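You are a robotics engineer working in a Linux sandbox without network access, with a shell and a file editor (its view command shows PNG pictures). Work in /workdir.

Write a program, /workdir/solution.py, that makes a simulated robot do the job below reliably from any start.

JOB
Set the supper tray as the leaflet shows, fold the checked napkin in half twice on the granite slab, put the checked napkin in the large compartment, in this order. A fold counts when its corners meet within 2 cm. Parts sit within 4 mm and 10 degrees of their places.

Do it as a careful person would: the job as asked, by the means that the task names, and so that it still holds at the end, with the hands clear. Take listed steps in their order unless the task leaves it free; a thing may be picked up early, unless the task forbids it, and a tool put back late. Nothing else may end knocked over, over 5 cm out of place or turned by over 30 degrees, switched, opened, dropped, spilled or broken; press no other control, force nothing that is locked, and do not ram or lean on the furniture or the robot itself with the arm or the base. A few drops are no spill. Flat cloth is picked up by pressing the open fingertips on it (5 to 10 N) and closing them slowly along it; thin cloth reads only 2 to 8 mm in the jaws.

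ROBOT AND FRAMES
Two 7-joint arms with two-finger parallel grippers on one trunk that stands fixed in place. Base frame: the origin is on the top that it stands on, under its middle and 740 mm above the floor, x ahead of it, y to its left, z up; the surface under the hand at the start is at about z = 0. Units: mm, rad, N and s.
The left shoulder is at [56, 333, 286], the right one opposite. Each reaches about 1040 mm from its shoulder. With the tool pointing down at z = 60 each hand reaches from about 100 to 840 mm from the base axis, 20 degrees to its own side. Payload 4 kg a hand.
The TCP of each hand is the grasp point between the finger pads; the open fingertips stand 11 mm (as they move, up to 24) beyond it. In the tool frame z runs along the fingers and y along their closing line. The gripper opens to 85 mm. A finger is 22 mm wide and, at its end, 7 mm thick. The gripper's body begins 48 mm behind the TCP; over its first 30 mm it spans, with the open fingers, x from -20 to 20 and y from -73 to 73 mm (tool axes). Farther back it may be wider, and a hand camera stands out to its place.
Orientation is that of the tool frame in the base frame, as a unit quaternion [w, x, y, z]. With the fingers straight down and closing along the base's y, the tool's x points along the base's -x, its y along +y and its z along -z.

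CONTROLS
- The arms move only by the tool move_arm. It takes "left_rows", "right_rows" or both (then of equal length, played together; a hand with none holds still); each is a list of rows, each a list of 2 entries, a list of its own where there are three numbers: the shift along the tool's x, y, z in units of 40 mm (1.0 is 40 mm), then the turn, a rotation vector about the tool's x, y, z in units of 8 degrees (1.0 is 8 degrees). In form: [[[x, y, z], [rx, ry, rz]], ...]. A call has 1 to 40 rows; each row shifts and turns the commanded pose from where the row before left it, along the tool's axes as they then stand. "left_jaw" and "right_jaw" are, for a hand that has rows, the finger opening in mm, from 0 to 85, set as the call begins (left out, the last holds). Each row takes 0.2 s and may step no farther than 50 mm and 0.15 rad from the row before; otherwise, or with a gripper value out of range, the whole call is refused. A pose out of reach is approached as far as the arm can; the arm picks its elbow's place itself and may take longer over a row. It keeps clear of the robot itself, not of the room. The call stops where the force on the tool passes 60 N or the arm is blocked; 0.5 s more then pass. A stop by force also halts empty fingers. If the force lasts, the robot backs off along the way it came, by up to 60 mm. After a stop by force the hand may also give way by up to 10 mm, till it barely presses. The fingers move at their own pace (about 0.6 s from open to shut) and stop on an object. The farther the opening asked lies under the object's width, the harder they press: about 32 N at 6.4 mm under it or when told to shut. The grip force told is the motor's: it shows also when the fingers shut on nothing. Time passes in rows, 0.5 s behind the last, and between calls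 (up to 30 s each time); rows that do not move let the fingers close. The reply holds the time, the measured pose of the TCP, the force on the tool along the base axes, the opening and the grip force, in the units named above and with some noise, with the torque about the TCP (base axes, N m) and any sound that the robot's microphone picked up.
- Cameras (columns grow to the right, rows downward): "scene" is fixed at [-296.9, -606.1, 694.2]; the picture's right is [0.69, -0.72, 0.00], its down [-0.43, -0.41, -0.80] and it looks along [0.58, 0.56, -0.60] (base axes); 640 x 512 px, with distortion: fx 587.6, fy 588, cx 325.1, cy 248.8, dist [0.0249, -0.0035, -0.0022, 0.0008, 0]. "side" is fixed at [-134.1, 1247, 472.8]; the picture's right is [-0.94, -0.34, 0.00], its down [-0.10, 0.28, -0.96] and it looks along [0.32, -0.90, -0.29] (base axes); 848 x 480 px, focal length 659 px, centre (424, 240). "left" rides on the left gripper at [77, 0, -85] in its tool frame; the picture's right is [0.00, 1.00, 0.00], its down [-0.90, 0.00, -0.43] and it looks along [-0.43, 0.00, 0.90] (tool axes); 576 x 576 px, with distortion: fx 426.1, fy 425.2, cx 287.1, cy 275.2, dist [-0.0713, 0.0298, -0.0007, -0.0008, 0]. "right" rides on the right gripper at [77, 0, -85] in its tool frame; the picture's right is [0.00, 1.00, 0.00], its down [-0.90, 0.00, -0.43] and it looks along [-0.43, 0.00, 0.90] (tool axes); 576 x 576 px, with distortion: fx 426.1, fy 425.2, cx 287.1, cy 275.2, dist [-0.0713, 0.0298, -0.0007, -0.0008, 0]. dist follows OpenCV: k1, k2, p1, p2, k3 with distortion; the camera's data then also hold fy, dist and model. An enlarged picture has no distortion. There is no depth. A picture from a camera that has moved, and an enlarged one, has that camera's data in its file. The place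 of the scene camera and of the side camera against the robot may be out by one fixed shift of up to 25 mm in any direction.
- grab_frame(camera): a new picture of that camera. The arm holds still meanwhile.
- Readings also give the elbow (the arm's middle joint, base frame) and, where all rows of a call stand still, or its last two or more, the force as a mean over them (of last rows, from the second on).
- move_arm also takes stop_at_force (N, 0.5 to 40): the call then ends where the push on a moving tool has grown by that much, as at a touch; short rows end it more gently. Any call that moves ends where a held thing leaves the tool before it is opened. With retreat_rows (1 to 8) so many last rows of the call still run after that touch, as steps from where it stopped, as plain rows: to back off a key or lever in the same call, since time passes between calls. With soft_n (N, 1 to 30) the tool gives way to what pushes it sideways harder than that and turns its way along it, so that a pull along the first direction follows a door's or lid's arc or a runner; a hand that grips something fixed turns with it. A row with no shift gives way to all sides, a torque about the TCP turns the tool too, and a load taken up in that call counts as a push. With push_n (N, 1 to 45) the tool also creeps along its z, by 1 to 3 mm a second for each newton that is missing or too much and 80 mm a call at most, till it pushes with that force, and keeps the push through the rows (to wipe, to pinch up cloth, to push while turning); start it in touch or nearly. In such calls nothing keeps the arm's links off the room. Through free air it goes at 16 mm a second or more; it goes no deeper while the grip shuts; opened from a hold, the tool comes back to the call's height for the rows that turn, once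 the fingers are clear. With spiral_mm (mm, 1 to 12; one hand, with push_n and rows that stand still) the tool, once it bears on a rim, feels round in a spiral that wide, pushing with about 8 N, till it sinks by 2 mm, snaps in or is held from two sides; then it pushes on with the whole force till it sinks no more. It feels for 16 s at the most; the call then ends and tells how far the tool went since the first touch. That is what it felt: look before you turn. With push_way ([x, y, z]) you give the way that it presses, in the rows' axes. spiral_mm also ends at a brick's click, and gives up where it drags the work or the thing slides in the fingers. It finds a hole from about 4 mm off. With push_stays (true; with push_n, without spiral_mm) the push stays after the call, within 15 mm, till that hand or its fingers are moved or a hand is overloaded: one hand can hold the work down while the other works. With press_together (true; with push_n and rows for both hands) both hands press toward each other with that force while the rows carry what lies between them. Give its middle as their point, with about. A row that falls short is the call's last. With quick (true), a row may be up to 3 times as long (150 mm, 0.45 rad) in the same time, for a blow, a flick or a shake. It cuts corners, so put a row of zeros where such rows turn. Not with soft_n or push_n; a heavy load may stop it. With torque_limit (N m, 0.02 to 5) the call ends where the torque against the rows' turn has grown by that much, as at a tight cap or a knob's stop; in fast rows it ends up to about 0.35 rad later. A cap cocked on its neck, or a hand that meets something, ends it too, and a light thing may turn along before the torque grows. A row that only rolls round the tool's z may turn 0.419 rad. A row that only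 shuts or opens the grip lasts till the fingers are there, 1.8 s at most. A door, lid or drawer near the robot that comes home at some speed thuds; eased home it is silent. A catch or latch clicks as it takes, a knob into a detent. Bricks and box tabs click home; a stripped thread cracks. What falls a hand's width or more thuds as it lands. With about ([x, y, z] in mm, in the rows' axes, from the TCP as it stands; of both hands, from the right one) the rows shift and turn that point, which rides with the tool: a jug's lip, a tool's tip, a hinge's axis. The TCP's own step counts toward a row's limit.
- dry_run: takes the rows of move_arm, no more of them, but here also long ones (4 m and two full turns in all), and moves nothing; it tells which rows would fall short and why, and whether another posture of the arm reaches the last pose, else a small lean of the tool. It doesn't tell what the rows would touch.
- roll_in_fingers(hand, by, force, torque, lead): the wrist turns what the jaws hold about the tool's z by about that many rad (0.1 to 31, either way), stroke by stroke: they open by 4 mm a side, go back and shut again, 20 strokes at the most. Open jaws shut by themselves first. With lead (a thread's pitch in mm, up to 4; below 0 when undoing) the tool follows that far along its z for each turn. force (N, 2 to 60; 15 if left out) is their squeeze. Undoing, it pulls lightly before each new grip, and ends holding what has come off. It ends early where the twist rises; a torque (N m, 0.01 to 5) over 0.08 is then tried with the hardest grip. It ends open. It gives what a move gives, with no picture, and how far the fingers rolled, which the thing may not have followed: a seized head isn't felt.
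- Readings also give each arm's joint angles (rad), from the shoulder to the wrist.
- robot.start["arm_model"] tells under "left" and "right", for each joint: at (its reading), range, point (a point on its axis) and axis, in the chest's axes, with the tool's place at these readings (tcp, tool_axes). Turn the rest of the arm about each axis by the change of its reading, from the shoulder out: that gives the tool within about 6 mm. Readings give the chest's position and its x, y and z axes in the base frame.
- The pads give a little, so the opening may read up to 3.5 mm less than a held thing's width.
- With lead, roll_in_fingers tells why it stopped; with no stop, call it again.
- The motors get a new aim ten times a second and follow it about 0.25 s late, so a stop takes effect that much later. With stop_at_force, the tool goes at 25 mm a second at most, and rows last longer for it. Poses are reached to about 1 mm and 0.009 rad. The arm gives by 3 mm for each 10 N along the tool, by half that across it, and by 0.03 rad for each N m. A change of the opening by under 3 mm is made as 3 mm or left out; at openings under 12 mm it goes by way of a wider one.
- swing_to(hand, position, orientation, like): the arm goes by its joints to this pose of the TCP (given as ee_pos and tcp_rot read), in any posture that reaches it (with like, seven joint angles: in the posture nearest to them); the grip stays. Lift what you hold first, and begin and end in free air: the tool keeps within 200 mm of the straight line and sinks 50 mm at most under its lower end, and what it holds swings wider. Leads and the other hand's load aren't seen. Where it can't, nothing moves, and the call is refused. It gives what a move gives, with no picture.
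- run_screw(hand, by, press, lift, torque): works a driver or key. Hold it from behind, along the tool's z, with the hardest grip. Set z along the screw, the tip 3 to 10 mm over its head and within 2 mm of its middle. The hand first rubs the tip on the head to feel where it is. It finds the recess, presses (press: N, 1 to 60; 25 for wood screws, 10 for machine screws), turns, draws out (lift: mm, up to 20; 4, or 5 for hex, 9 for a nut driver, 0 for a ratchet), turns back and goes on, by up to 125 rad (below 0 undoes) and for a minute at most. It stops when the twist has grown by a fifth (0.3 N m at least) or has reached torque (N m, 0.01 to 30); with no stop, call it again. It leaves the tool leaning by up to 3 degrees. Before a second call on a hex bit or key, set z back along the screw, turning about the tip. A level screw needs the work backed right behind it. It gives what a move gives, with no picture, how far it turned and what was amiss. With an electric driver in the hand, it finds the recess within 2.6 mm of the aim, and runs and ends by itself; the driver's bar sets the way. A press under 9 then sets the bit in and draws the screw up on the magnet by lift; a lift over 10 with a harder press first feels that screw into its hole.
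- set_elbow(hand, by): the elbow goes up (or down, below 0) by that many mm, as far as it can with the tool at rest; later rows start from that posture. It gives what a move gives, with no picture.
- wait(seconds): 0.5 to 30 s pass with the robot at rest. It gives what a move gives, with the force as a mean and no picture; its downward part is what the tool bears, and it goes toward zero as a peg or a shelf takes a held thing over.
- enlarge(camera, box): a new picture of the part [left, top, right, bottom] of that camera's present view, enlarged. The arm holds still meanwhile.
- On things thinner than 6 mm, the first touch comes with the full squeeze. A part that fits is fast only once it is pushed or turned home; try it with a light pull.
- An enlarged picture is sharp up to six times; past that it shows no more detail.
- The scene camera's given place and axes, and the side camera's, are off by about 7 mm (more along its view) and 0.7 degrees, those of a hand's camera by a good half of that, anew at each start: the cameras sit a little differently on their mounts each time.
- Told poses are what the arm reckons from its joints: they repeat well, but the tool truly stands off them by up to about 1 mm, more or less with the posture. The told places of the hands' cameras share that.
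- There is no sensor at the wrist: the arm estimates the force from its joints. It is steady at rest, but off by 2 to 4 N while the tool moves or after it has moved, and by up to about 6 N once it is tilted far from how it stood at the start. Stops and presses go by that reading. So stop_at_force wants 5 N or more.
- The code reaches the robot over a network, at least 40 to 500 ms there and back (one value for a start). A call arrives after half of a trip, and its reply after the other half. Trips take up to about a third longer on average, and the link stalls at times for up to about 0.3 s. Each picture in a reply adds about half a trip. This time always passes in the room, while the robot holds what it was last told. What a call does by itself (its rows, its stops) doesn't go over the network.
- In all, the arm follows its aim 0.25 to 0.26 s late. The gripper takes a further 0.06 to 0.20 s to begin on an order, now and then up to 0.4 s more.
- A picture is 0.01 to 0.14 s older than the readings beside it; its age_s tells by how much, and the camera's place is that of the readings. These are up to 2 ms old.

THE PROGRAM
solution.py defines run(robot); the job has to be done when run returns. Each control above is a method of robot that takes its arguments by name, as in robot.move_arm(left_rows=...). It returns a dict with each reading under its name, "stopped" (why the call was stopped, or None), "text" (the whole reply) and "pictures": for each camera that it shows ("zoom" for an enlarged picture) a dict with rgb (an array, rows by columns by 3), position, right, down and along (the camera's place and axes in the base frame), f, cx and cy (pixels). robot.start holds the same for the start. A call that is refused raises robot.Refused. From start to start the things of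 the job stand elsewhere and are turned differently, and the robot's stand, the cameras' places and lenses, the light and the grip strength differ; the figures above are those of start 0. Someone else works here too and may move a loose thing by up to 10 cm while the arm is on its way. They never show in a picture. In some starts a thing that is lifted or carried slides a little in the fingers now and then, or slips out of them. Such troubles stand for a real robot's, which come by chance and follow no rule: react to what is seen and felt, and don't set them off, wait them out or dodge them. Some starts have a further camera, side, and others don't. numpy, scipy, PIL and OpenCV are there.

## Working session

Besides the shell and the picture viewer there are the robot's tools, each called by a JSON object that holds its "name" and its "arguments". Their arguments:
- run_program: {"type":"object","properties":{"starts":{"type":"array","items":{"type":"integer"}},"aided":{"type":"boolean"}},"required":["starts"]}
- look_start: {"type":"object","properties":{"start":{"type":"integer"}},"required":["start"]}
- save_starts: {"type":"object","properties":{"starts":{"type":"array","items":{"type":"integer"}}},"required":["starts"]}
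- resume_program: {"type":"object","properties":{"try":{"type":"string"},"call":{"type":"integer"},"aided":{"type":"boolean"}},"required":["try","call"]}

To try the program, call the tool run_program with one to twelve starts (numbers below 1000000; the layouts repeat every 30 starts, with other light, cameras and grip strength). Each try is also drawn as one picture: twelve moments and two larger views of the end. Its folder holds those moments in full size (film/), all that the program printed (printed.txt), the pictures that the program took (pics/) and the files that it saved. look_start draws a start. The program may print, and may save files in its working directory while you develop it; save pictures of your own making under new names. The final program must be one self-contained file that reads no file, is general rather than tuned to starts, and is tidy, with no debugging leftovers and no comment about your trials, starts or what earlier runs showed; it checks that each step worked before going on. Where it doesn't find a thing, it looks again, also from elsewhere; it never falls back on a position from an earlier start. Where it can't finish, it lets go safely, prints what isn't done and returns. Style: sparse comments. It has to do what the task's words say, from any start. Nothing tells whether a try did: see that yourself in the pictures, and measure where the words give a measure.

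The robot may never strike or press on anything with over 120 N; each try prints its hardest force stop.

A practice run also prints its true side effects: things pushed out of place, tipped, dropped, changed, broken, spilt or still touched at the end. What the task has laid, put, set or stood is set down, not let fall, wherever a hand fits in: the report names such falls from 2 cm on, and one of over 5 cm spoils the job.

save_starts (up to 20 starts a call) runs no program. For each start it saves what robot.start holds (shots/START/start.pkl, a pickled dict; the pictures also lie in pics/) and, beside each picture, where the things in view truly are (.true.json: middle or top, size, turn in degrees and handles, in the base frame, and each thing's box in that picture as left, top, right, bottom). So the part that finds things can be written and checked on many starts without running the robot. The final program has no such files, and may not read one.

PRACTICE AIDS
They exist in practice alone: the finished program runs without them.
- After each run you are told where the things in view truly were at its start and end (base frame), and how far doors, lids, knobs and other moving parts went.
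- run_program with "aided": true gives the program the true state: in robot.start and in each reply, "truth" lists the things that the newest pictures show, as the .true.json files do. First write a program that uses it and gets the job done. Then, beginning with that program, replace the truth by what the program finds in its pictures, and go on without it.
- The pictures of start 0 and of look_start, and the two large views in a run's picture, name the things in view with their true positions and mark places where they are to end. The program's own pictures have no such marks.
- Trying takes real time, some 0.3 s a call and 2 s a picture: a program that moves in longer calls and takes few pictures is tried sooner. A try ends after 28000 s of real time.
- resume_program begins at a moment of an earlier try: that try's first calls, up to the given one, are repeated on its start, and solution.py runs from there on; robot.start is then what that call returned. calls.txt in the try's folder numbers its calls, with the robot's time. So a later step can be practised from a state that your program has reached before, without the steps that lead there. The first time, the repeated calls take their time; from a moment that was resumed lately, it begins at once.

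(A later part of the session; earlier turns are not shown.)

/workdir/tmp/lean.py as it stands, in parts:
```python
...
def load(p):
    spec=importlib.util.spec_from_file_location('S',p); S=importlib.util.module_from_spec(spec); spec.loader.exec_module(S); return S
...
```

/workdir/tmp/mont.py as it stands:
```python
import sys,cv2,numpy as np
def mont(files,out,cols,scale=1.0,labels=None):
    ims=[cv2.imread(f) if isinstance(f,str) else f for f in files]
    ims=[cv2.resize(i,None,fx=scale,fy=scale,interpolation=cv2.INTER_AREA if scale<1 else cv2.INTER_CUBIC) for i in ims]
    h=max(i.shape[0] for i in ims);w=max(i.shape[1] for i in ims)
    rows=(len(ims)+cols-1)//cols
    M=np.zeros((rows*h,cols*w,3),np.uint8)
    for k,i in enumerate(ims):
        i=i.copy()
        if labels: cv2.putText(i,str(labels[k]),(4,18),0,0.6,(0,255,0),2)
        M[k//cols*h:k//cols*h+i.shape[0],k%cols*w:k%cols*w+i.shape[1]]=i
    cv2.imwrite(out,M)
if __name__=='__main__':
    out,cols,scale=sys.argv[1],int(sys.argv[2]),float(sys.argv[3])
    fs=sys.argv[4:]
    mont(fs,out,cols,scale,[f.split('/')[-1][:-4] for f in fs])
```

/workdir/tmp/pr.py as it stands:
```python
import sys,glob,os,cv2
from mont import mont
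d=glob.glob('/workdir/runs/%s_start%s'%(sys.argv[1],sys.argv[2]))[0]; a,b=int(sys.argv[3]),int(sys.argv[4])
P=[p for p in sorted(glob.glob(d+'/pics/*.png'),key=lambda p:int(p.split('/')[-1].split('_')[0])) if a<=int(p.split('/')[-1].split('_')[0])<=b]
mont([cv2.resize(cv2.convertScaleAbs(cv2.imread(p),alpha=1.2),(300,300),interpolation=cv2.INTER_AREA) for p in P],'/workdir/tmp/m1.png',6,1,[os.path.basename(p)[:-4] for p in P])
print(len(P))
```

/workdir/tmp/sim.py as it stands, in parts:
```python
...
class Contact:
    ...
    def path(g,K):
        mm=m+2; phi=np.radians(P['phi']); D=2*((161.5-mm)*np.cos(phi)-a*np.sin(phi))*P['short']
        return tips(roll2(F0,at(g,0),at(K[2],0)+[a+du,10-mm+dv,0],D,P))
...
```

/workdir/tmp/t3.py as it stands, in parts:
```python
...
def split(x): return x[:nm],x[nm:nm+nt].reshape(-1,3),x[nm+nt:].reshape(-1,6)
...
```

```bash
cd /workdir && wc -l dev/[a-h]_*.py && cat dev/g_*.py dev/h_*.py
```

```text
  483 dev/a_motion.py
  234 dev/b_view.py
   98 dev/c_cloth.py
  244 dev/d_parts.py
  111 dev/e_setting.py
  283 dev/f_table.py
  211 dev/g_napkin.py
   21 dev/h_run.py
 1685 total


def tips_at(point, facing, flip, tilt=0.0):
    """Shut fingertips at a point, closing along `facing`; with a tilt the wrist goes ahead that way."""
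    r = turn(way(facing + 90), tilt) @ tool(facing + flip)
    return point - TIP * r[:, 2], r


def scoop(foot, inward, jut=10, flip=90, jaw=24, deep=4):
    """The way of a finger that slips under the jutting cloth and lifts it off the slab."""
    r = tips_at(foot, heading(inward), flip, -42)[1]
    cos, sin, _ = way(42)
    low, to_tcp = 7 * sin + 0.5, jaw / 2 * (cos * inward + sin * UP) - reach_of_tips(jaw) * r[:, 2]
    marks = (-jut - 9, 60), (-jut - 9, low), (-1, low), (0, low + 9.5), (deep, low + 9.5)
    return [(at(foot + far * inward, z) + to_tcp, r) for far, z in marks]


class Napkin:
    """Folds the napkin and lays it in the tray. Each time an edge is drawn over the same rim of the slab,
    so that a finger gets under all of its layers."""

    def __init__(self, table):
        self.table, self.room = table, table.room
        self.hand = self.view = self.outline = None
        self.rim = self.inward = self.aside = self.in_front = None
        self.level = CLOTH

    @property
    def centre(self):
        return at(self.outline.centre, 0)

    def look(self, near, distance=470):
        self.table.use(self.hand)
        for turned, farther in ((0, 0), (45, 70), (0, 140)):
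            with suppress(Trouble):
                yaws = self.room.tray[2] + turned + np.arange(0, 360, 90)
                self.view = self.hand.look_at(at(near, self.level), distance + farther, yaws)
                self.outline = see_napkin(self.view, at(near, self.level))
                if self.outline and self.outline.whole:
                    return
                near = self.outline.centre if self.outline else near
        raise Trouble("the napkin wasn't seen whole")

    def expect(self, *sides):
        """Checks the outline's size against these shares of the napkin's side."""
        size = np.sort(self.outline.size)
        if np.abs(size - NAPKIN * np.array(sides)).max() > 18:
            raise Trouble(f"the napkin doesn't lie as it should, it measures {size[0]:.0f} by {size[1]:.0f} mm")

    def corner(self, *ways):
        return at(max(self.outline.corners, key=lambda corner: corner @ sum(ways)), 0)

    def edge(self, near):
        return at(self.outline.edge(near, self.inward), 0)

    def squared(self, direction):
        """The direction of the outline's sides that is nearest to this one."""
        return way(self.outline.yaw + 90 * np.round(wrap(heading(direction) - self.outline.yaw) / 90))

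    def see_rim(self, reach):
        view = copy(self.view)
        view.free = view.free.copy()
        view.hide(self.outline.points)
        self.rim, self.inward = see_rim(view, self.rim, self.inward, reach) or (self.rim, self.inward)

    def survey(self):
        """Looks at the flat napkin and picks the rim: the outer one if the arm reaches it, else the front one."""
        self.hand = self.table.nearest(self.room.slab)[0]
        self.look(self.room.slab, 520)
        self.expect(1, 1)
        far, middle = (way(self.room.tray[2] + a) for a in (0, -90 if self.hand.side == "left" else 90))
        self.in_front = self.hand.chain.stretch(scoop(self.centre - SLAB * middle - 100 * far, middle)[1]) >= 0.6
        self.inward, self.aside = (far, middle) if self.in_front else (middle, far)
        self.rim = self.centre - SLAB * self.inward
        self.see_rim(32)

    def swivel(self, side, leeway):
        """Turns the cloth till that side of it faces the rim, and takes it to where the rim is reached best."""
        inward, yaw, length = self.inward, self.outline.yaw, self.outline.size.max()

        def strain(spot):
            poses = (scoop(spot, inward)[1], tips_at(spot + 30 * inward, 0, 0),
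                     tips_at(spot + 300 * inward, heading(inward), 0, 20))
            return max(map(self.hand.chain.stretch, poses)) + norm(spot - self.rim) / 1000

        goal = min((self.rim + by * self.aside for by in np.linspace(-leeway, leeway, 9)), key=strain)
        goal, spin = goal + (length / 2 + 15) * inward, wrap(heading(-inward) - heading(self.squared(side)))
        spins = [spin, spin - 360 * np.sign(spin)] if abs(spin) > 135 else [spin]
        self.hand.drag(at(self.centre, CLOTH), goal - self.centre, [way(yaw), way(yaw + 90)], spins)
        self.look(goal, 330 + length / 2.3)

    def draw_over(self, side, inset, want, press):
        """Draws the cloth till it juts over the rim `inset` from a corner; gives that spot of the rim and the jut."""
        for left in range(4, -1, -1):
            self.see_rim(6)
            inward = self.inward
            corner, other = self.corner(-inward, side), self.corner(-inward, -side)
            grip = self.edge(corner + inset * unit(other - corner))
            jut, spin = (self.rim - grip) @ inward, wrap(heading(inward) - heading(self.squared(inward)))
            if abs(jut - want) < 2.2 and abs(spin) < 3.2 or not left:
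                return grip + jut * inward, jut
            point = self.edge((corner + other) / 2) + press * inward
            shift = (self.rim - point - turn(UP, spin) @ (grip - point)) @ inward - want
            shift = (shift + np.sign(shift)) * inward
            self.hand.drag(at(point, CLOTH), shift, [np.cross(UP, inward)], [spin])
            self.look(self.centre + shift - 30 * inward, 520 if self.outline.size.min() > 0.7 * NAPKIN else 470)

    def carry(self, paths, side, inset, jut, press, jaw, gaps, step=25, spare=()):
        """Scoops up the edge and takes it along one of `paths`; the fingers' gap tells if all layers are in them."""
        hand = self.hand
        for tries, more in enumerate((0, 2, -2, 5, 0)):
            path = hand.reach(paths(*self.draw_over(side, inset, jut + more, press)), jaw, spare)
            hand.move(path[1:2], step=15, settle=1)
            hand.move(path[2:5], step=3)
            hand.stay(jaw=0)
            if gaps[0] < hand.gap < gaps[1] + (tries > 0):
                break
            hand.stay(jaw=jaw)
            hand.move(path[3::-1], step=6)
            hand.drag(at(self.centre, CLOTH), 25 * self.inward, [np.cross(UP, self.inward)])
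            self.look(self.centre, 520)
        else:
            raise Trouble("the napkin's edge couldn't be taken")
        stop = hand.move(path[5:], step=step)
        if stop and norm(hand.pose[0] - path[-1][0]) > 20:
            raise Trouble(f"the arm was stopped with the napkin: {stop}")
        hand.stay(jaw=22)
        p, r = hand.pose
        hand.move([(p + 8 * UP - 12 * r[:, 2], r), (p + 70 * UP - 25 * r[:, 2], r)], step=25)

    def fold_paths(self, side, foot, jut, rise, short, drift, slant=0, pivot=0, over=30):
        """Ways to turn the edge over. With a slant it is peeled off slantwise, so that its other corner comes along,
        and then swung square about a pivot on the crease. short and drift allow for the bend and for creep,
        and over is the wrist's lean above the crease."""
        inward = self.inward
        start, target = self.corner(side, -inward), self.corner(side, inward)
        aside = unit(self.corner(-side, -inward) - start + self.corner(-side, inward) - target)
        sign = np.sign(np.cross(inward, aside)[2])
        ahead, slant = sign * np.cross(aside, UP), sign * slant
        pivot = ((target + start - 2 * foot) @ ahead - short) / 2 * ahead + pivot * aside
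        drift = ((target - start) @ aside + drift) * aside
        facing, skew = heading(ahead), wrap(heading(ahead) - heading(inward))
        normal = way(facing + slant)
        marks = [(28 * ahead, 0.6 * rise, 0.4 * slant, -22),
                 (60 * way(facing + slant / 2), rise, 1.1 * slant, 5 + (over - 30) / 3),
                 (pivot @ normal * normal, rise, 1.8 * slant, over)]
        for done in np.linspace(0, 1, 7):
            normal = way(facing + slant * (1 - done))
            marks.append(((1.92 + 0.08 * done) * (pivot @ normal) * normal + done * drift, 15 if done else 25,
                          2 * (slant * (1 - done) + skew), min(38, 75 - 45 * done)))
        options = []
        for flip, lean in product((90, -90), (40, 34, 28, 22)):
            path, wanted = scoop(foot, inward, jut, flip), []
            for count, (shift, height, yaw, tilt) in enumerate(marks):
                yaw += heading(inward)
                toward_leaflet = max(way(yaw - self.room.tray[2])[0], 0.1)
                tilt = min(tilt, lean / toward_leaflet) if count > 2 else tilt
                wanted.append(tips_at(at(foot + shift, self.level + height), yaw, flip, tilt))
            wanted = subdivide(path[-1], wanted, 50, 0.25)
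            eased = [self.hand.chain.eased(pose) for pose in wanted]
            cost = (40 - lean) / 30 + max(norm((a[1] - b[1])[:, 2]) for a, b in zip(wanted, eased))
            options.append((cost, path + eased))
        return options

    def lay_paths(self, foot, jut):
        """Ways to let the folded napkin hang from its loose edges and trail it into the compartment.
        The wrist leans ahead throughout, so that the free corners don't flop back onto its top."""
        chain, inward, box, options = self.hand.chain, self.inward, self.room.on_tray(COMPARTMENT), []
        offset = 0.45 * (foot - self.centre) @ np.cross(UP, -inward)
        for facing, flip, lean in product(self.room.tray[2] + np.array([90, 0, -90]), (90, -90), (28, 18, 8)):
            end = box + (67 - jut) * way(facing) + offset * way(facing + 90)
            lift = [chain.eased(tips_at(at(foot + far * inward, z), heading(-inward), flip, tilt))
                    for far, z, tilt in ((44, 60, 34), (69, 97, 25), (110, 148, 16), (130, 192, 12), (130, 255, 12))]
            land = [chain.eased(tips_at(at(end - far * way(facing), z), facing, flip, min(tilt, lean)))
                    for far, z, tilt in ((185, 255, 12), (185, 190, 12), (140, 146, 10), (100, 108, 8), (63, 72, 8),
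                                         (30, 40, 13), (9, 22, 22), (0, 14, 28))]
            if min(norm((p - chain.base)[:2]) for p, _ in subdivide(lift[-1], land, 40)) > 190:
                path = scoop(foot, inward, jut, -flip, 40, 20) + lift + land
                options.append((abs(wrap(facing - heading(-inward))) / 400 + (28 - lean) / 60, path))
        return options

    def first_fold(self):
        self.survey()
        side, (short, drift) = -self.aside, (11, 1) if self.in_front else (3, -7)
        paths = partial(self.fold_paths, side, slant=32, pivot=77, rise=48, short=short, drift=drift)
        self.carry(paths, side, inset=45, jut=10.5, press=35, jaw=24, gaps=(1.1, 1.95))
        self.level = CLOTH + 2
        self.look(self.centre + 80 * self.inward)
        self.expect(0.5, 1)

    def second_fold(self):
        side = -self.aside
        inset, rise, short, drift, over = (76, 44, 5, -2, 45) if self.in_front else (68, 52, 12, 0, 30)
        self.swivel(side, 60)
        paths = partial(self.fold_paths, side, rise=rise, short=short, drift=drift, over=over)
        self.carry(paths, side, inset=inset, jut=10.5, press=48, jaw=24, gaps=(1.75, 2.5))
        self.look(self.centre + 80 * self.inward, 380)
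        self.expect(0.5, 0.5)

    def put_away(self):
        self.table.find_tray(self.hand)
        self.swivel(self.inward, 80)
        self.carry(self.lay_paths, self.aside, inset=72, jut=12.5, press=48, jaw=40, gaps=(2.45, 4.2), step=16,
                   spare=("tray",))
        box = self.room.on_tray(COMPARTMENT)
        self.look(box, 330)
        self.expect(0.5, 0.5)
        if np.abs((self.outline.corners - box) @ turn(UP, self.room.tray[2]))[:, :2].max() > 108:
            raise Trouble("the napkin doesn't lie wholly in the compartment")
        if see_flap(self.view, self.outline):
            raise Trouble("a corner of the napkin has flipped back")


def run(robot):
    table = Table(robot)
    napkin = Napkin(table)
    steps = [("look over the table", table.get_bearings)]
    steps += [(f"set the {part.name}", partial(table.set_part, part)) for part in table.parts]
    steps += [("check the tray", table.check), ("fold the napkin", napkin.first_fold),
              ("fold it again", napkin.second_fold), ("put it in the large compartment", napkin.put_away)]
    for done, (_, step) in enumerate(steps):
        try:
            step()
        except (Trouble, robot.Refused) as trouble:
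            print(f"Stopped: {trouble}. Not done:", ", ".join(name for name, _ in steps[done:]))
            break
    else:
        print("The tray is set and the folded napkin lies in it.")
    for hand in table.hands:
        with suppress(Trouble, robot.Refused):
            hand.let_go()
            hand.park()
```

```bash
cd /workdir/tmp && python - <<'E'
import glob,os,cv2
from mont import mont
P=[];L=[]
for s,a in (('101131',175),('101128',150)):
    d=glob.glob('/workdir/runs/079_start%s'%s)[0]
    Q=[p for p in sorted(glob.glob(d+'/pics/*.png'),key=lambda p:int(p.split('/')[-1].split('_')[0])) if a<=int(p.split('/')[-1].split('_')[0])]
    if s=='101128': Q=Q[-9:]
    print(s,[os.path.basename(q) for q in Q])
    if s=='101131':
        P+=Q;L+=[s[-3:]+' '+os.path.basename(q)[:3] for q in Q]
mont([cv2.resize(cv2.convertScaleAbs(cv2.imread(p),alpha=1.2),(440,440),interpolation=cv2.INTER_AREA) for p in P],'/workdir/tmp/m1.png',4,1,L)
E
```

```text
101131 ['177_right.png', '194_right.png', '201_right.png', '209_right.png', '219_right.png', '227_right.png', '235_right.png', '244_right.png', '247_right.png', '256_right.png', '264_right.png', '275_right.png']
101128 ['174_right.png', '187_right.png', '195_right.png', '202_right.png', '212_right.png', '215_right.png', '225_right.png', '232_right.png', '243_right.png']
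```

View /workdir/tmp/m1.png

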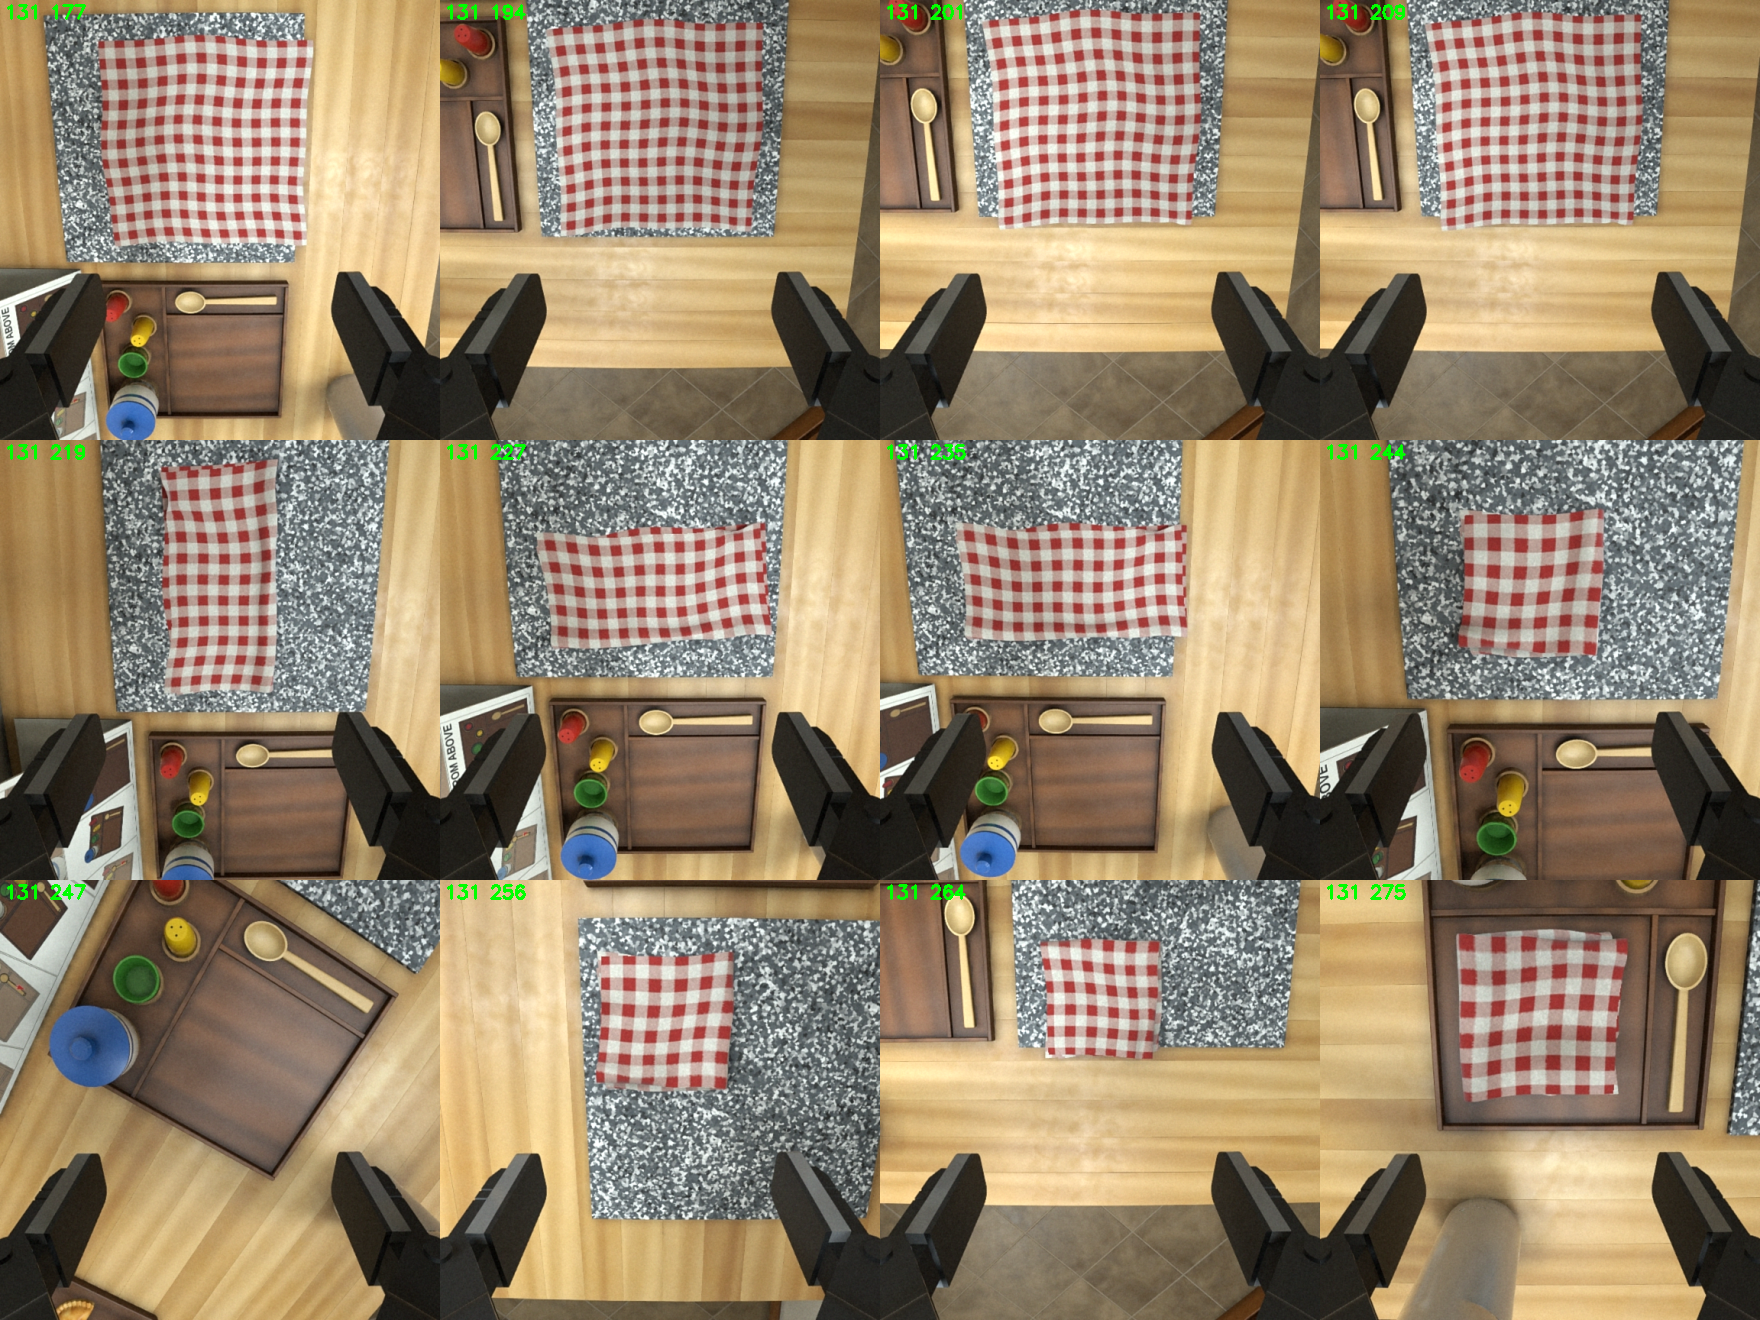

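```bash
cd /workdir && cmp solution.py old/v79/solution.py && echo same; grep -n "#" solution.py; grep -n "open(\|imread\|imwrite\|pickle\|truth\|print(\|^import\|^from" solution.py; ls runs/079_start101124; cd tmp && python pr.py 079 101124 1 215
```

```text
same
14:TIP = 24.0  # closed fingertips beyond the TCP
19:# The tray in its own frame: x runs toward the rings, y toward the largest of them.
25:         (48.5, 0, 2.5, 140), (-58, -76.5, 106, 2.5)]  # middles and half sizes
28:SLAB, SLAB_TOP = 193.0, 8.0  # half its side, and its top
29:NAPKIN, CLOTH = 323.0, 9.5  # its side, and its top on the slab
31:LEAFLET = 210  # half its width
637:        # The rim's two edges are easily confused, so the rings lead while the fit is coarse.
760:    # A colour table learnt inside and outside the red checks tells cloth from ground.
1:from contextlib import suppress
2:from copy import copy
3:from functools import lru_cache, partial
4:from itertools import product
6:import cv2
7:import numpy as np
8:from scipy import ndimage
9:from scipy.spatial.transform import Rotation
1678:            print(f"Stopped: {trouble}. Not done:", ", ".join(name for name, _ in steps[done:]))
1681:        print("The tray is set and the folded napkin lies in it.")
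calls.txt
film
film.png
pics
printed.txt
solution.py
54
```

View /workdir/tmp/m1.png

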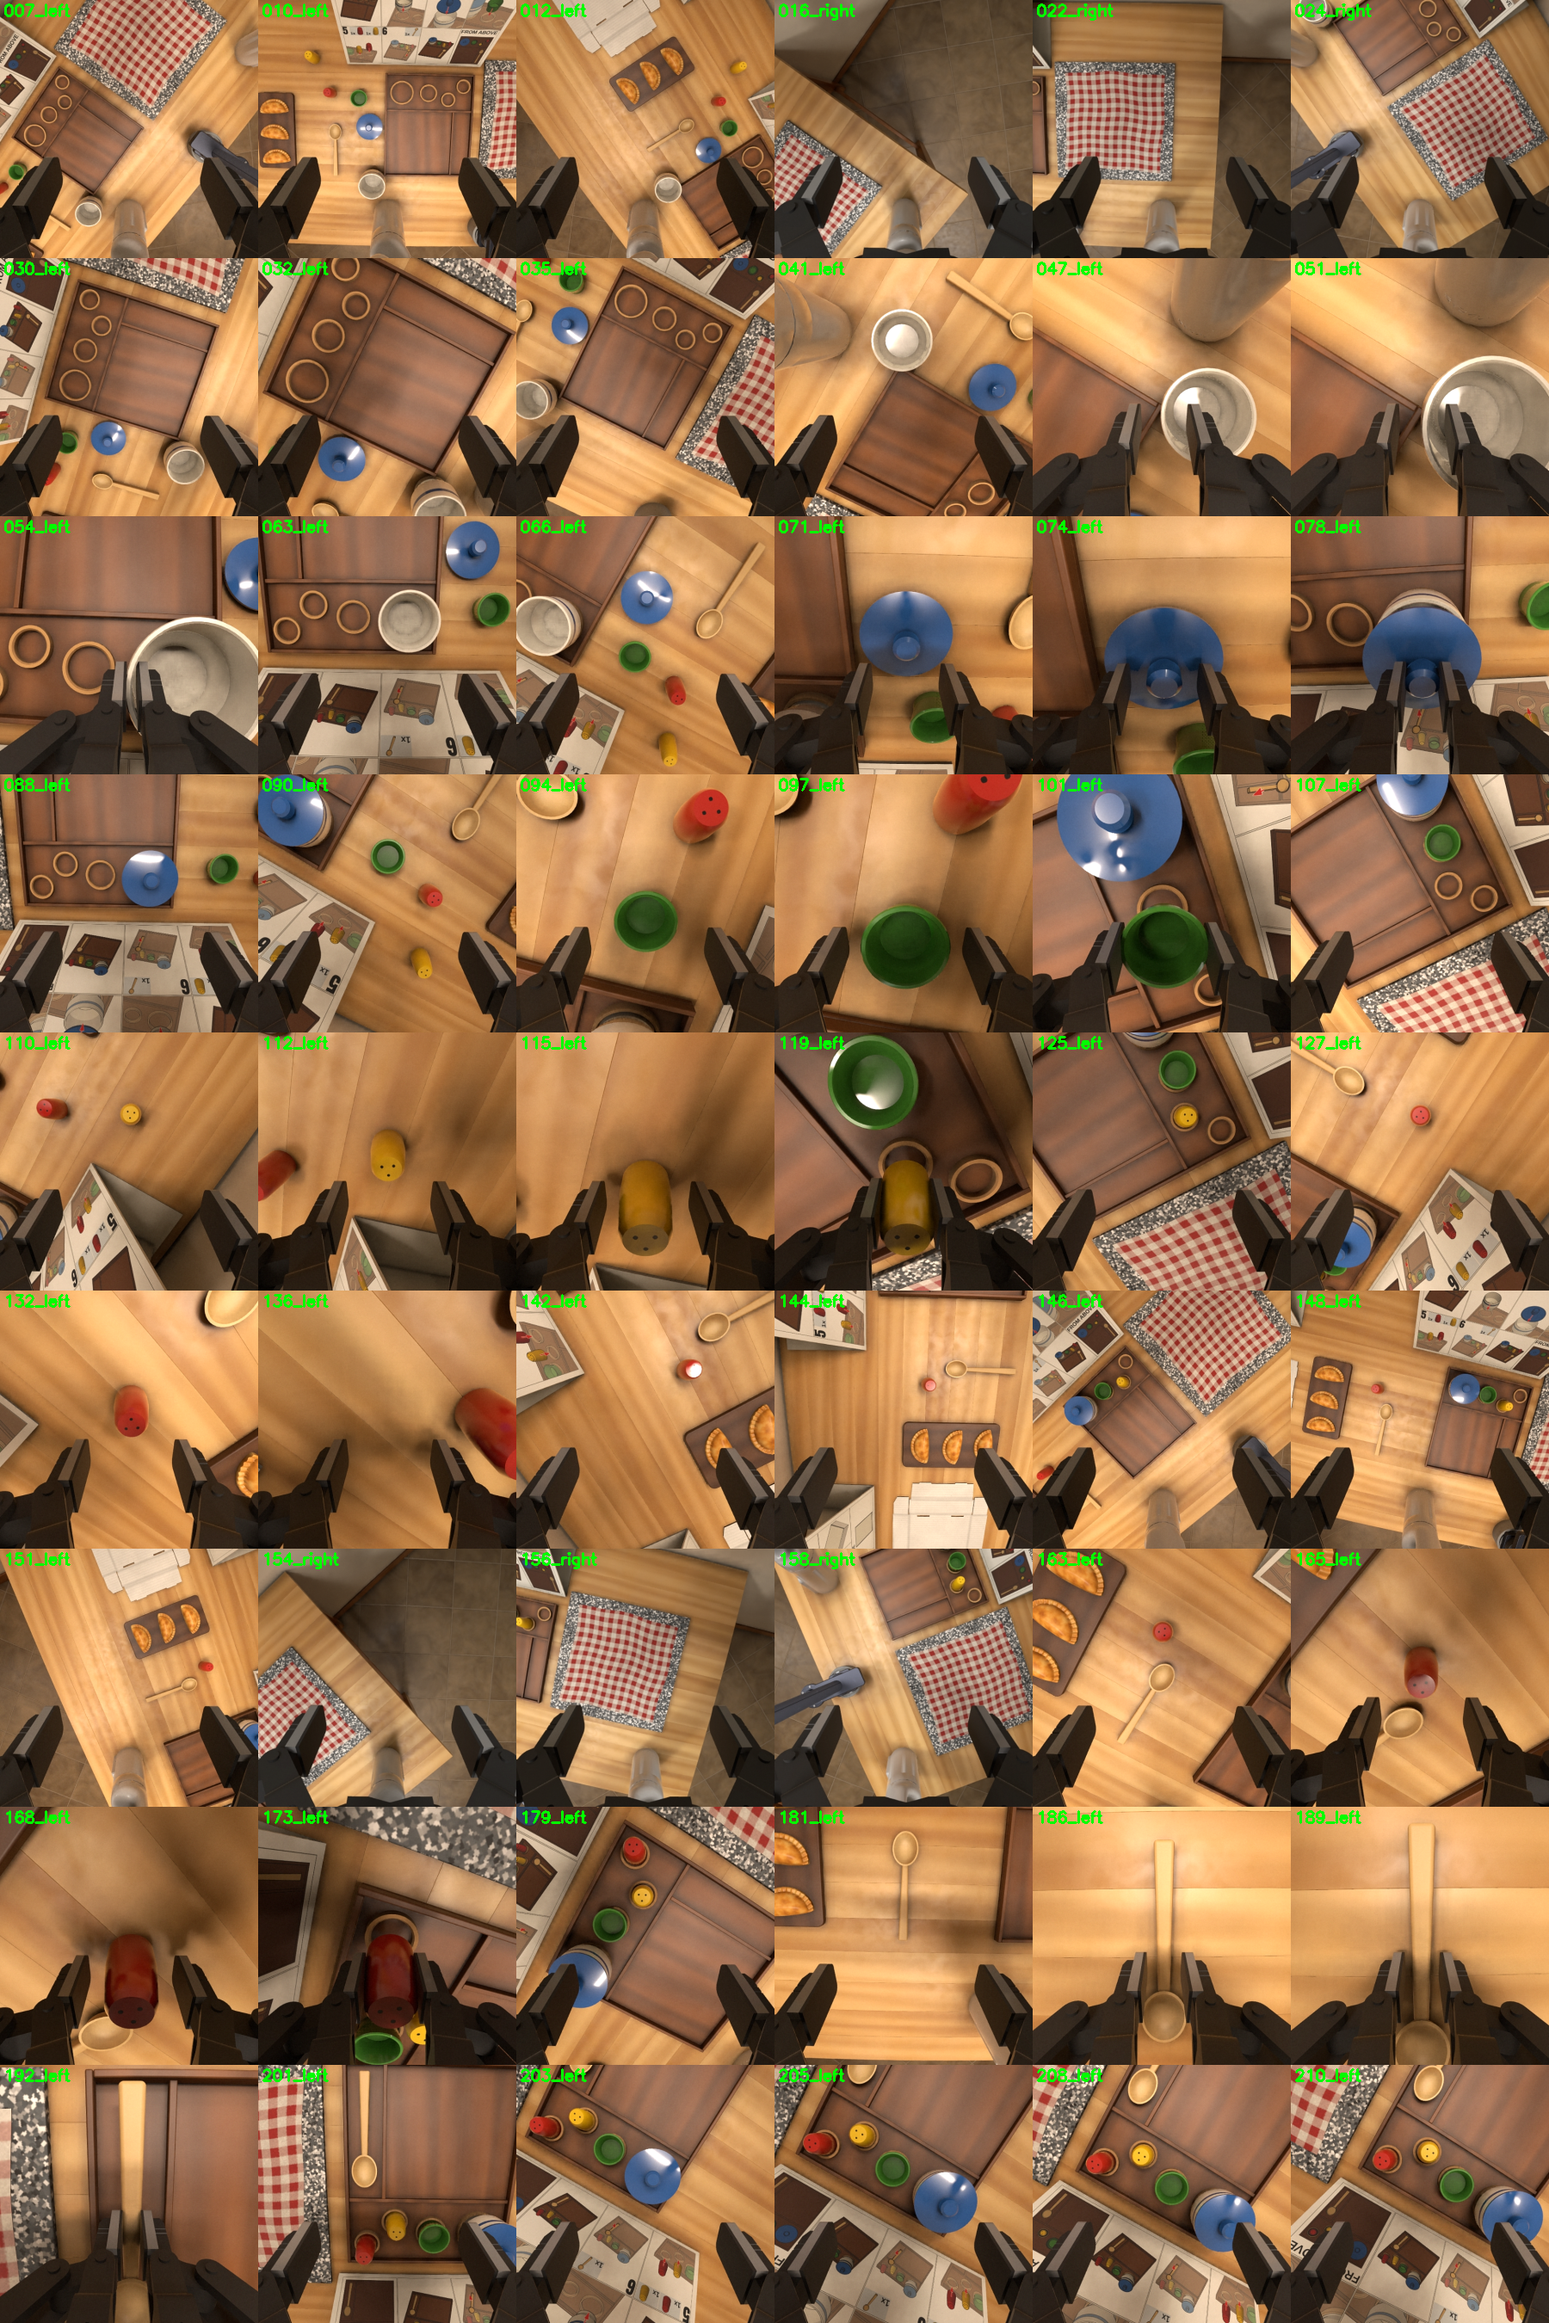

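```bash
cd /workdir && cat dev/f_table.py
```

```text
class Table:
    """The two hands and what is known of the things on the table."""

    def __init__(self, robot):
        self.room, readings = Room(), dict(robot.start)
        self.hands = [Hand(robot, readings, self.room, side) for side in ("left", "right")]
        self.parts = make_parts()

    def nearest(self, point):
        return sorted(self.hands, key=lambda hand: norm((hand.chain.base - point)[:2]))

    def use(self, hand):
        """Parks the other hand; at first use, learns from the tray how the camera sits."""
        for other in self.hands:
            if other is not hand:
                other.park()
        if self.room.tray is None or hand.calibrated:
            return []
        middle = at(self.room.tray, 12)
        yaws = heading(hand.chain.base - middle) + np.arange(-40, 41, 20)
        views = [hand.look_at(middle, distance, yaws + turned, raise_by=6)
                 for turned, distance in ((-90, 440), (0, 320), (90, 440))]
        place, mount, share = fit_tray([self.bare(view) for view in views], self.room.tray, hand.mount,
                                       (10, 10, 1.5, *MOUNT_GIVE))
        if share < 0.7:
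            raise Trouble("the tray doesn't show where it was seen")
        self.note_tray(place)
        hand.mount, hand.calibrated = mount, True
        return views

    def hand_for(self, point):
        """The tray's hand, unless the point is too far for it."""
        hand = self.hands[0] if norm(point - self.hands[0].chain.base) < 700 else self.nearest(point)[0]
        self.use(hand)
        return hand

    def bare(self, view):
        """The view without the parts on the tray."""
        view = copy(view)
        view.free = view.free.copy()
        for part in self.parts:
            if part.pose and self.room.level(part.pose[0]):
                view.hide(part.body())
        return view

    def overview(self, offset=0):
        views = []
        for hand in self.hands:
            for other in self.hands:
                if other is not hand:
                    other.park()
            for bearing in offset + np.array([-55, 0, 55]):
                with suppress(Trouble):
                    target = at(hand.chain.base + 370 * way(bearing), 0)
                    views.append(hand.look_at(target, 620, [bearing + 180], raise_by=6))
            if hand.wood is None and any(view.hand is hand for view in views):
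                hand.wood = wood_colour([view for view in views if view.hand is hand])
        return views

    def survey(self, offset):
        """Finds the tray, the leaflets, the napkin and the parts from high above."""
        room = self.room
        room.posts["unseen"] = [((400, 0), 2000, 280)]
        views = self.overview(offset)
        del room.posts["unseen"]
        fits = [fit_tray([min(views, key=lambda view: norm(view.position - at(guess, 0)))], guess, np.zeros(6),
                         (10, 10, 2)) for guess in spot_tray(views)[:3]]
        room.tray = max(fits, key=lambda fit: fit[2])[0]
        room.leaflets, room.slab = spot_leaflets(views, room.tray), spot_napkin(views)
        if room.slab is None or not room.leaflets:
            raise Trouble("the napkin or the leaflet wasn't found")
        self.hands = self.nearest(room.on_tray((0, 100)))
        views += self.use(self.hands[0])
        for view in views:
            view.seat(view.hand.mount)
        room.leaflets = spot_leaflets([view for view in views if view.hand.calibrated], room.tray, room.leaflets)
        for part in self.parts:
            self.search(part, views)
        room.clutter = spot_clutter(views, room)

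    def get_bearings(self):
        for offset in (0, 20):
            with suppress(Trouble):
                return self.survey(offset)
        self.survey(-20)

    def note(self, part, pose):
        part.pose = pose
        self.room.posts[part.name] = part.posts()

    def note_tray(self, place):
        for part in self.parts:
            if part.placed:
                self.note(part, (part.pose[0] + self.place_of(part, place) - self.place_of(part), part.pose[1]))
        self.room.tray = place

    def search(self, part, views, fallen=False):
        pose, share = find_part(views, part, self.room, None, fallen)
        if share < 0.5:
            raise Trouble(f"the {part.name} wasn't found")
        self.note(part, pose)

    def notice(self, view, part, sought=True, enough=0.8):
        """Brings the part's pose up to date; False if the picture doesn't show it."""
        if not sought and view.sample(part.body()[None], view.free).mean() < 0.9:
            return False
        fits = [fit_part(view, part, part.pose, (4, 4, 0, 0, 0, 3))]
        if fits[0][1] < enough:
            fits.append(find_part([view], part, self.room, part.pose[0], sought))
            fits.append(fit_leaning(view, part, fits[0][0], self.room) if sought else (None, 0.0))
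        pose, share = max(fits, key=lambda fit: fit[1])
        if share < (0.55 if sought else 0.7):
            return False
        self.note(part, part.turned(view, pose))
        return True

    def look_for(self, part):
        """Looks at the part from above, and farther round if it has gone."""
        for distance in (330, 480, None, 330):
            if distance is None:
                self.search(part, self.overview(12), fallen=True)
                continue
            view = self.hand_for(part.pose[0]).look_at(part.pose[0], distance)
            for other in self.parts:
                if other is not part and not other.placed:
                    self.notice(view, other, sought=False)
            if self.notice(view, part):
                return
        raise Trouble(f"the {part.name} wasn't found")

    def see_tray(self, view, span):
        """The tray's place as a near picture shows it, looked for within `span` of the last."""
        view, last = self.bare(view), self.room.tray
        fits = [fit_tray([view], last + [x, y, 0], view.hand.mount, (2, 2, 0.4), (5, 3, 2))
                for x, y in product(np.linspace(-span, span, 2 + span // 3), repeat=2)]
        place, _, share = max(fits, key=lambda fit: fit[2] - 0.02 * norm(fit[0] - last))
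        if share < 0.7 and span > 5:
            fits = [fit_tray([view], guess, view.hand.mount, (10, 10, 2)) for guess in spot_tray([view])[:3]]
            place, _, share = max(fits + [(place, None, share + 0.1)], key=lambda fit: fit[2])
        return place if share > 0.55 else last

    def find_tray(self, hand):
        self.note_tray(self.see_tray(hand.look_at(at(self.room.tray, 12), 400), 14))

    def place_of(self, part, tray=None):
        tray = self.room.tray if tray is None else tray
        if part.under:
            cup = self.parts[0]
            return cup.pose[0] + self.place_of(cup, tray) - self.place_of(cup) + (cup.top - 7) * UP
        spot = RINGS[part.name][:2] if part.name in RINGS else SPOON_PLACE
        return at(tray, TRAY_FLOOR) + turn(UP, tray[2]) @ at(spot, 0)

    def free_spots(self, part):
        """The roomiest bare spots of the table between the two arms."""
        spots = grid(at((320, 0), 12), 0, (130, 250), 10)
        room = self.room.distance(spots, (part.name, "table")) * (np.abs(spots - self.room.slab).max(axis=-1) > 260)
        return [at(spots[i], 0) for i in peaks(np.minimum(room, 150) - part.radius - 15, 3, 9)]

    def goals(self, part):
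        """The part's place, then free spots to put it down and take it anew from."""
        if not part.lies:
            yield (self.place_of(part), turn(UP, self.room.tray[2])), part.period or 30
        middle, trial = self.room.on_tray(COMPARTMENT, TRAY_FLOOR), copy(part)
        for spot in [middle] + self.free_spots(part):
            if part.lies or norm(spot - part.pose[0]) > 60:
                yield (spot, np.eye(3)), 30
        for yaw in range(0, 360 * part.lies, 30):
            trial.pose = middle + (part.radius + 1) * UP, turn(UP, yaw) @ part.pose[1]
            if plan_move(self.hands, trial, (middle, np.eye(3)), 30, ()):
                yield trial.pose, 360

    def loosen(self, spoon):
        """Draws the spoon away from a wall that leaves no room for a finger; False if there is no such wall."""
        p, r = spoon.pose
        handle, shift = p + np.outer([-30, 0, 22], r[:, 0]), 13 * unit(np.cross(UP, r[:, 0]))
        here, left, right = (self.room.over_tray(handle + k * shift - 6 * UP).mean() for k in (0, 1, -1))
        if here > 19 or max(left, right) < here + 7:
            return False
        hand, shift = self.hand_for(p), shift * np.sign(left - right)
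        hand.drag(p + 0.3 * shift + 12 * UP, shift, [r[:, 0]], jaw=14, spare=("tray", spoon.name))
        self.note(spoon, (p + shift, r))
        return True

    def take(self, move):
        """Grips the part as planned; False if it has moved or the fingers missed it."""
        hand, part = move.hand, move.part
        hand.travel(move.poses(), jaw=move.opening)
        for _ in range(3):
            before = part.pose
            if not self.notice(hand.picture(), part, enough=0.6) or part.moved(move.start) > 9:
                return False
            if part.moved(before) < 2.5:
                break
        hover, grasp = move.poses()[:2]
        hand.move([hover])
        if not hand.move([grasp], step=5, stop_at_force=8):
            pose, share = fit_part(hand.picture(), part, part.pose, (4, 4, 0, 0, 0, 2))
            if share > 0.4 and norm(pose[0] - part.pose[0]) < 5:
                hand.stay(jaw=0)
                if abs(hand.gap - part.width) < 4.5:
                    return True
                hand.stay(jaw=move.opening)
        hand.move([hover], step=20)
        return False

    def put(self, move):
        """Carries the part to its goal and sets it down; False if it slipped out."""
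        hand, part = move.hand, move.part
        stop = hand.move(move.poses()[2:-1], step=20)
        part.pose = compose(hand.pose, move.hold)
        if hand.gap < part.width - 4.5:
            self.note(part, (at(part.pose[0], self.room.level(part.pose[0])), upright(part.pose[1])))
            hand.back_off(move.opening, 70)
            self.find_tray(hand)
            return False
        goal = at(part.pose[0], move.goal[0][2] if part.lies else self.room.level(part.pose[0])), part.pose[1]
        if not stop:
            view = hand.picture()
            give = (4, 1.5, 1.5 if isinstance(part, Spoon) else 4, 1, 3 if isinstance(part, Cup) else 1.5, 1)
            pose, share = fit_part(view, part, part.pose, give, hand.pose)
            if share > 0.4:
                part.pose, move.hold = pose, compose(inverse(hand.pose), pose)
            shift = self.place_of(part, self.see_tray(view, 3)) - self.place_of(part)
            goal = move.goal[0] + shift + part.bias, move.goal[1]
        seat = move.tool_at(goal)
        if not stop:
            hand.move([raised(seat, 15)], step=10, settle=1)
        hand.move([raised(seat, -5)], step=2, stop_at_force=6)
        if hand.pose[0][2] - seat[0][2] > 4.5 and not stop and not isinstance(part, Spoon):
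            hand.stay(3, push_n=8, spiral_mm=3, push_way=(hand.pose[1].T @ -UP).tolist())
        self.note(part, goal)
        hand.back_off(part.width + 16, part.top - part.tips + 28)
        return norm(goal[0] - self.place_of(part)) < 15

    def sits(self, hand, part, slack=1.0):
        """Whether the part is seen in its place. Nothing guides the spoon, so its aim is corrected."""
        loose = isinstance(part, Spoon)
        view = hand.look_at((2 * self.place_of(part) + at(self.room.tray, 0)) / 3, 320)
        self.note_tray(self.see_tray(view, 10))
        pose, share = fit_part(view, part, (self.place_of(part), part.pose[1]), (4, 4, 0, 0, 0, 3))
        if share < 0.6:
            return False
        self.note(part, part.turned(view, pose))
        off = pose[0] - self.place_of(part)
        twist = (heading(part.pose[1][:, 0]) - self.room.tray[2] + 60) % 120 - 60 if part.period else 0
        if loose and 2.2 < norm(off) < 6:
            part.bias = part.bias - 0.6 * off
        return norm(off) < slack * (2.2 if loose else 2.8) and abs(twist) < slack * 6.5

    def set_part(self, part):
        shunned, why = [], f"the {part.name} doesn't sit in its place"
        for _ in range(10):
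            try:
                self.look_for(part)
                with suppress(Trouble):
                    if isinstance(part, Spoon) and self.loosen(part):
                        self.look_for(part)
                moves = (plan_move(self.hands, part, *goal, shunned) for goal in self.goals(part))
                move = next(filter(None, moves), None)
                if move is None:
                    raise Trouble(f"no way to take the {part.name} to its place")
                self.use(move.hand)
                shunned.append((move.hand, move.tool_at(part.pose)[1]))
                if self.take(move):
                    shunned.pop()
                    part.placed = self.put(move) and self.sits(move.hand, part)
                elif part.moved(move.start) > 20:
                    shunned.pop()
            except Trouble as trouble:
                why = trouble
            if part.placed:
                return
        raise Trouble(why)

    def check(self):
        """Sets again what the later parts have disturbed; the cover stands for the cup."""
        self.use(self.hands[0])
        for part in self.parts[1:-1]:
            part.placed = self.sits(self.hands[0], part, slack=1.4)
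            if not part.placed:
                self.set_part(part)
```

```bash
cd /workdir/tmp && python - <<'E'
import glob,os,cv2,json
from mont import mont
import numpy as np
P=[];L=[]
for d in sorted(glob.glob('/workdir/runs/079_start*')):
    Q=sorted(glob.glob(d+'/pics/*.png'),key=lambda p:int(p.split('/')[-1].split('_')[0]))
    low=[]
    for q in Q:
        j=json.load(open(q[:-4]+'.json'))
        if j['position'][2]<235 and not q.split('/')[-1].startswith('000'): low.append(q)
    print(d[-3:],len(Q),len(low))
    low=low[:24]
    P+=low+[None]*(24-len(low)); L+=[d[-3:]+' '+os.path.basename(q)[:3] for q in low]+['']*(24-len(low))
ims=[cv2.resize(cv2.imread(p),(150,150),interpolation=cv2.INTER_AREA) if p else np.zeros((150,150,3),np.uint8) for p in P]
for im,l in zip(ims,L): cv2.putText(im,l,(2,12),0,0.45,(0,255,0),1)
rows=[np.hstack(ims[i:i+12]) for i in range(0,len(ims),12)]
cv2.imwrite('m1.png',np.vstack(rows[:12])); cv2.imwrite('m2.png',np.vstack(rows[12:]))
E
```

```text
124 73 20
125 63 19
126 61 18
127 57 18
128 57 16
129 57 18
130 63 18
131 61 17
132 61 18
133 68 25
134 59 19
135 68 26
```

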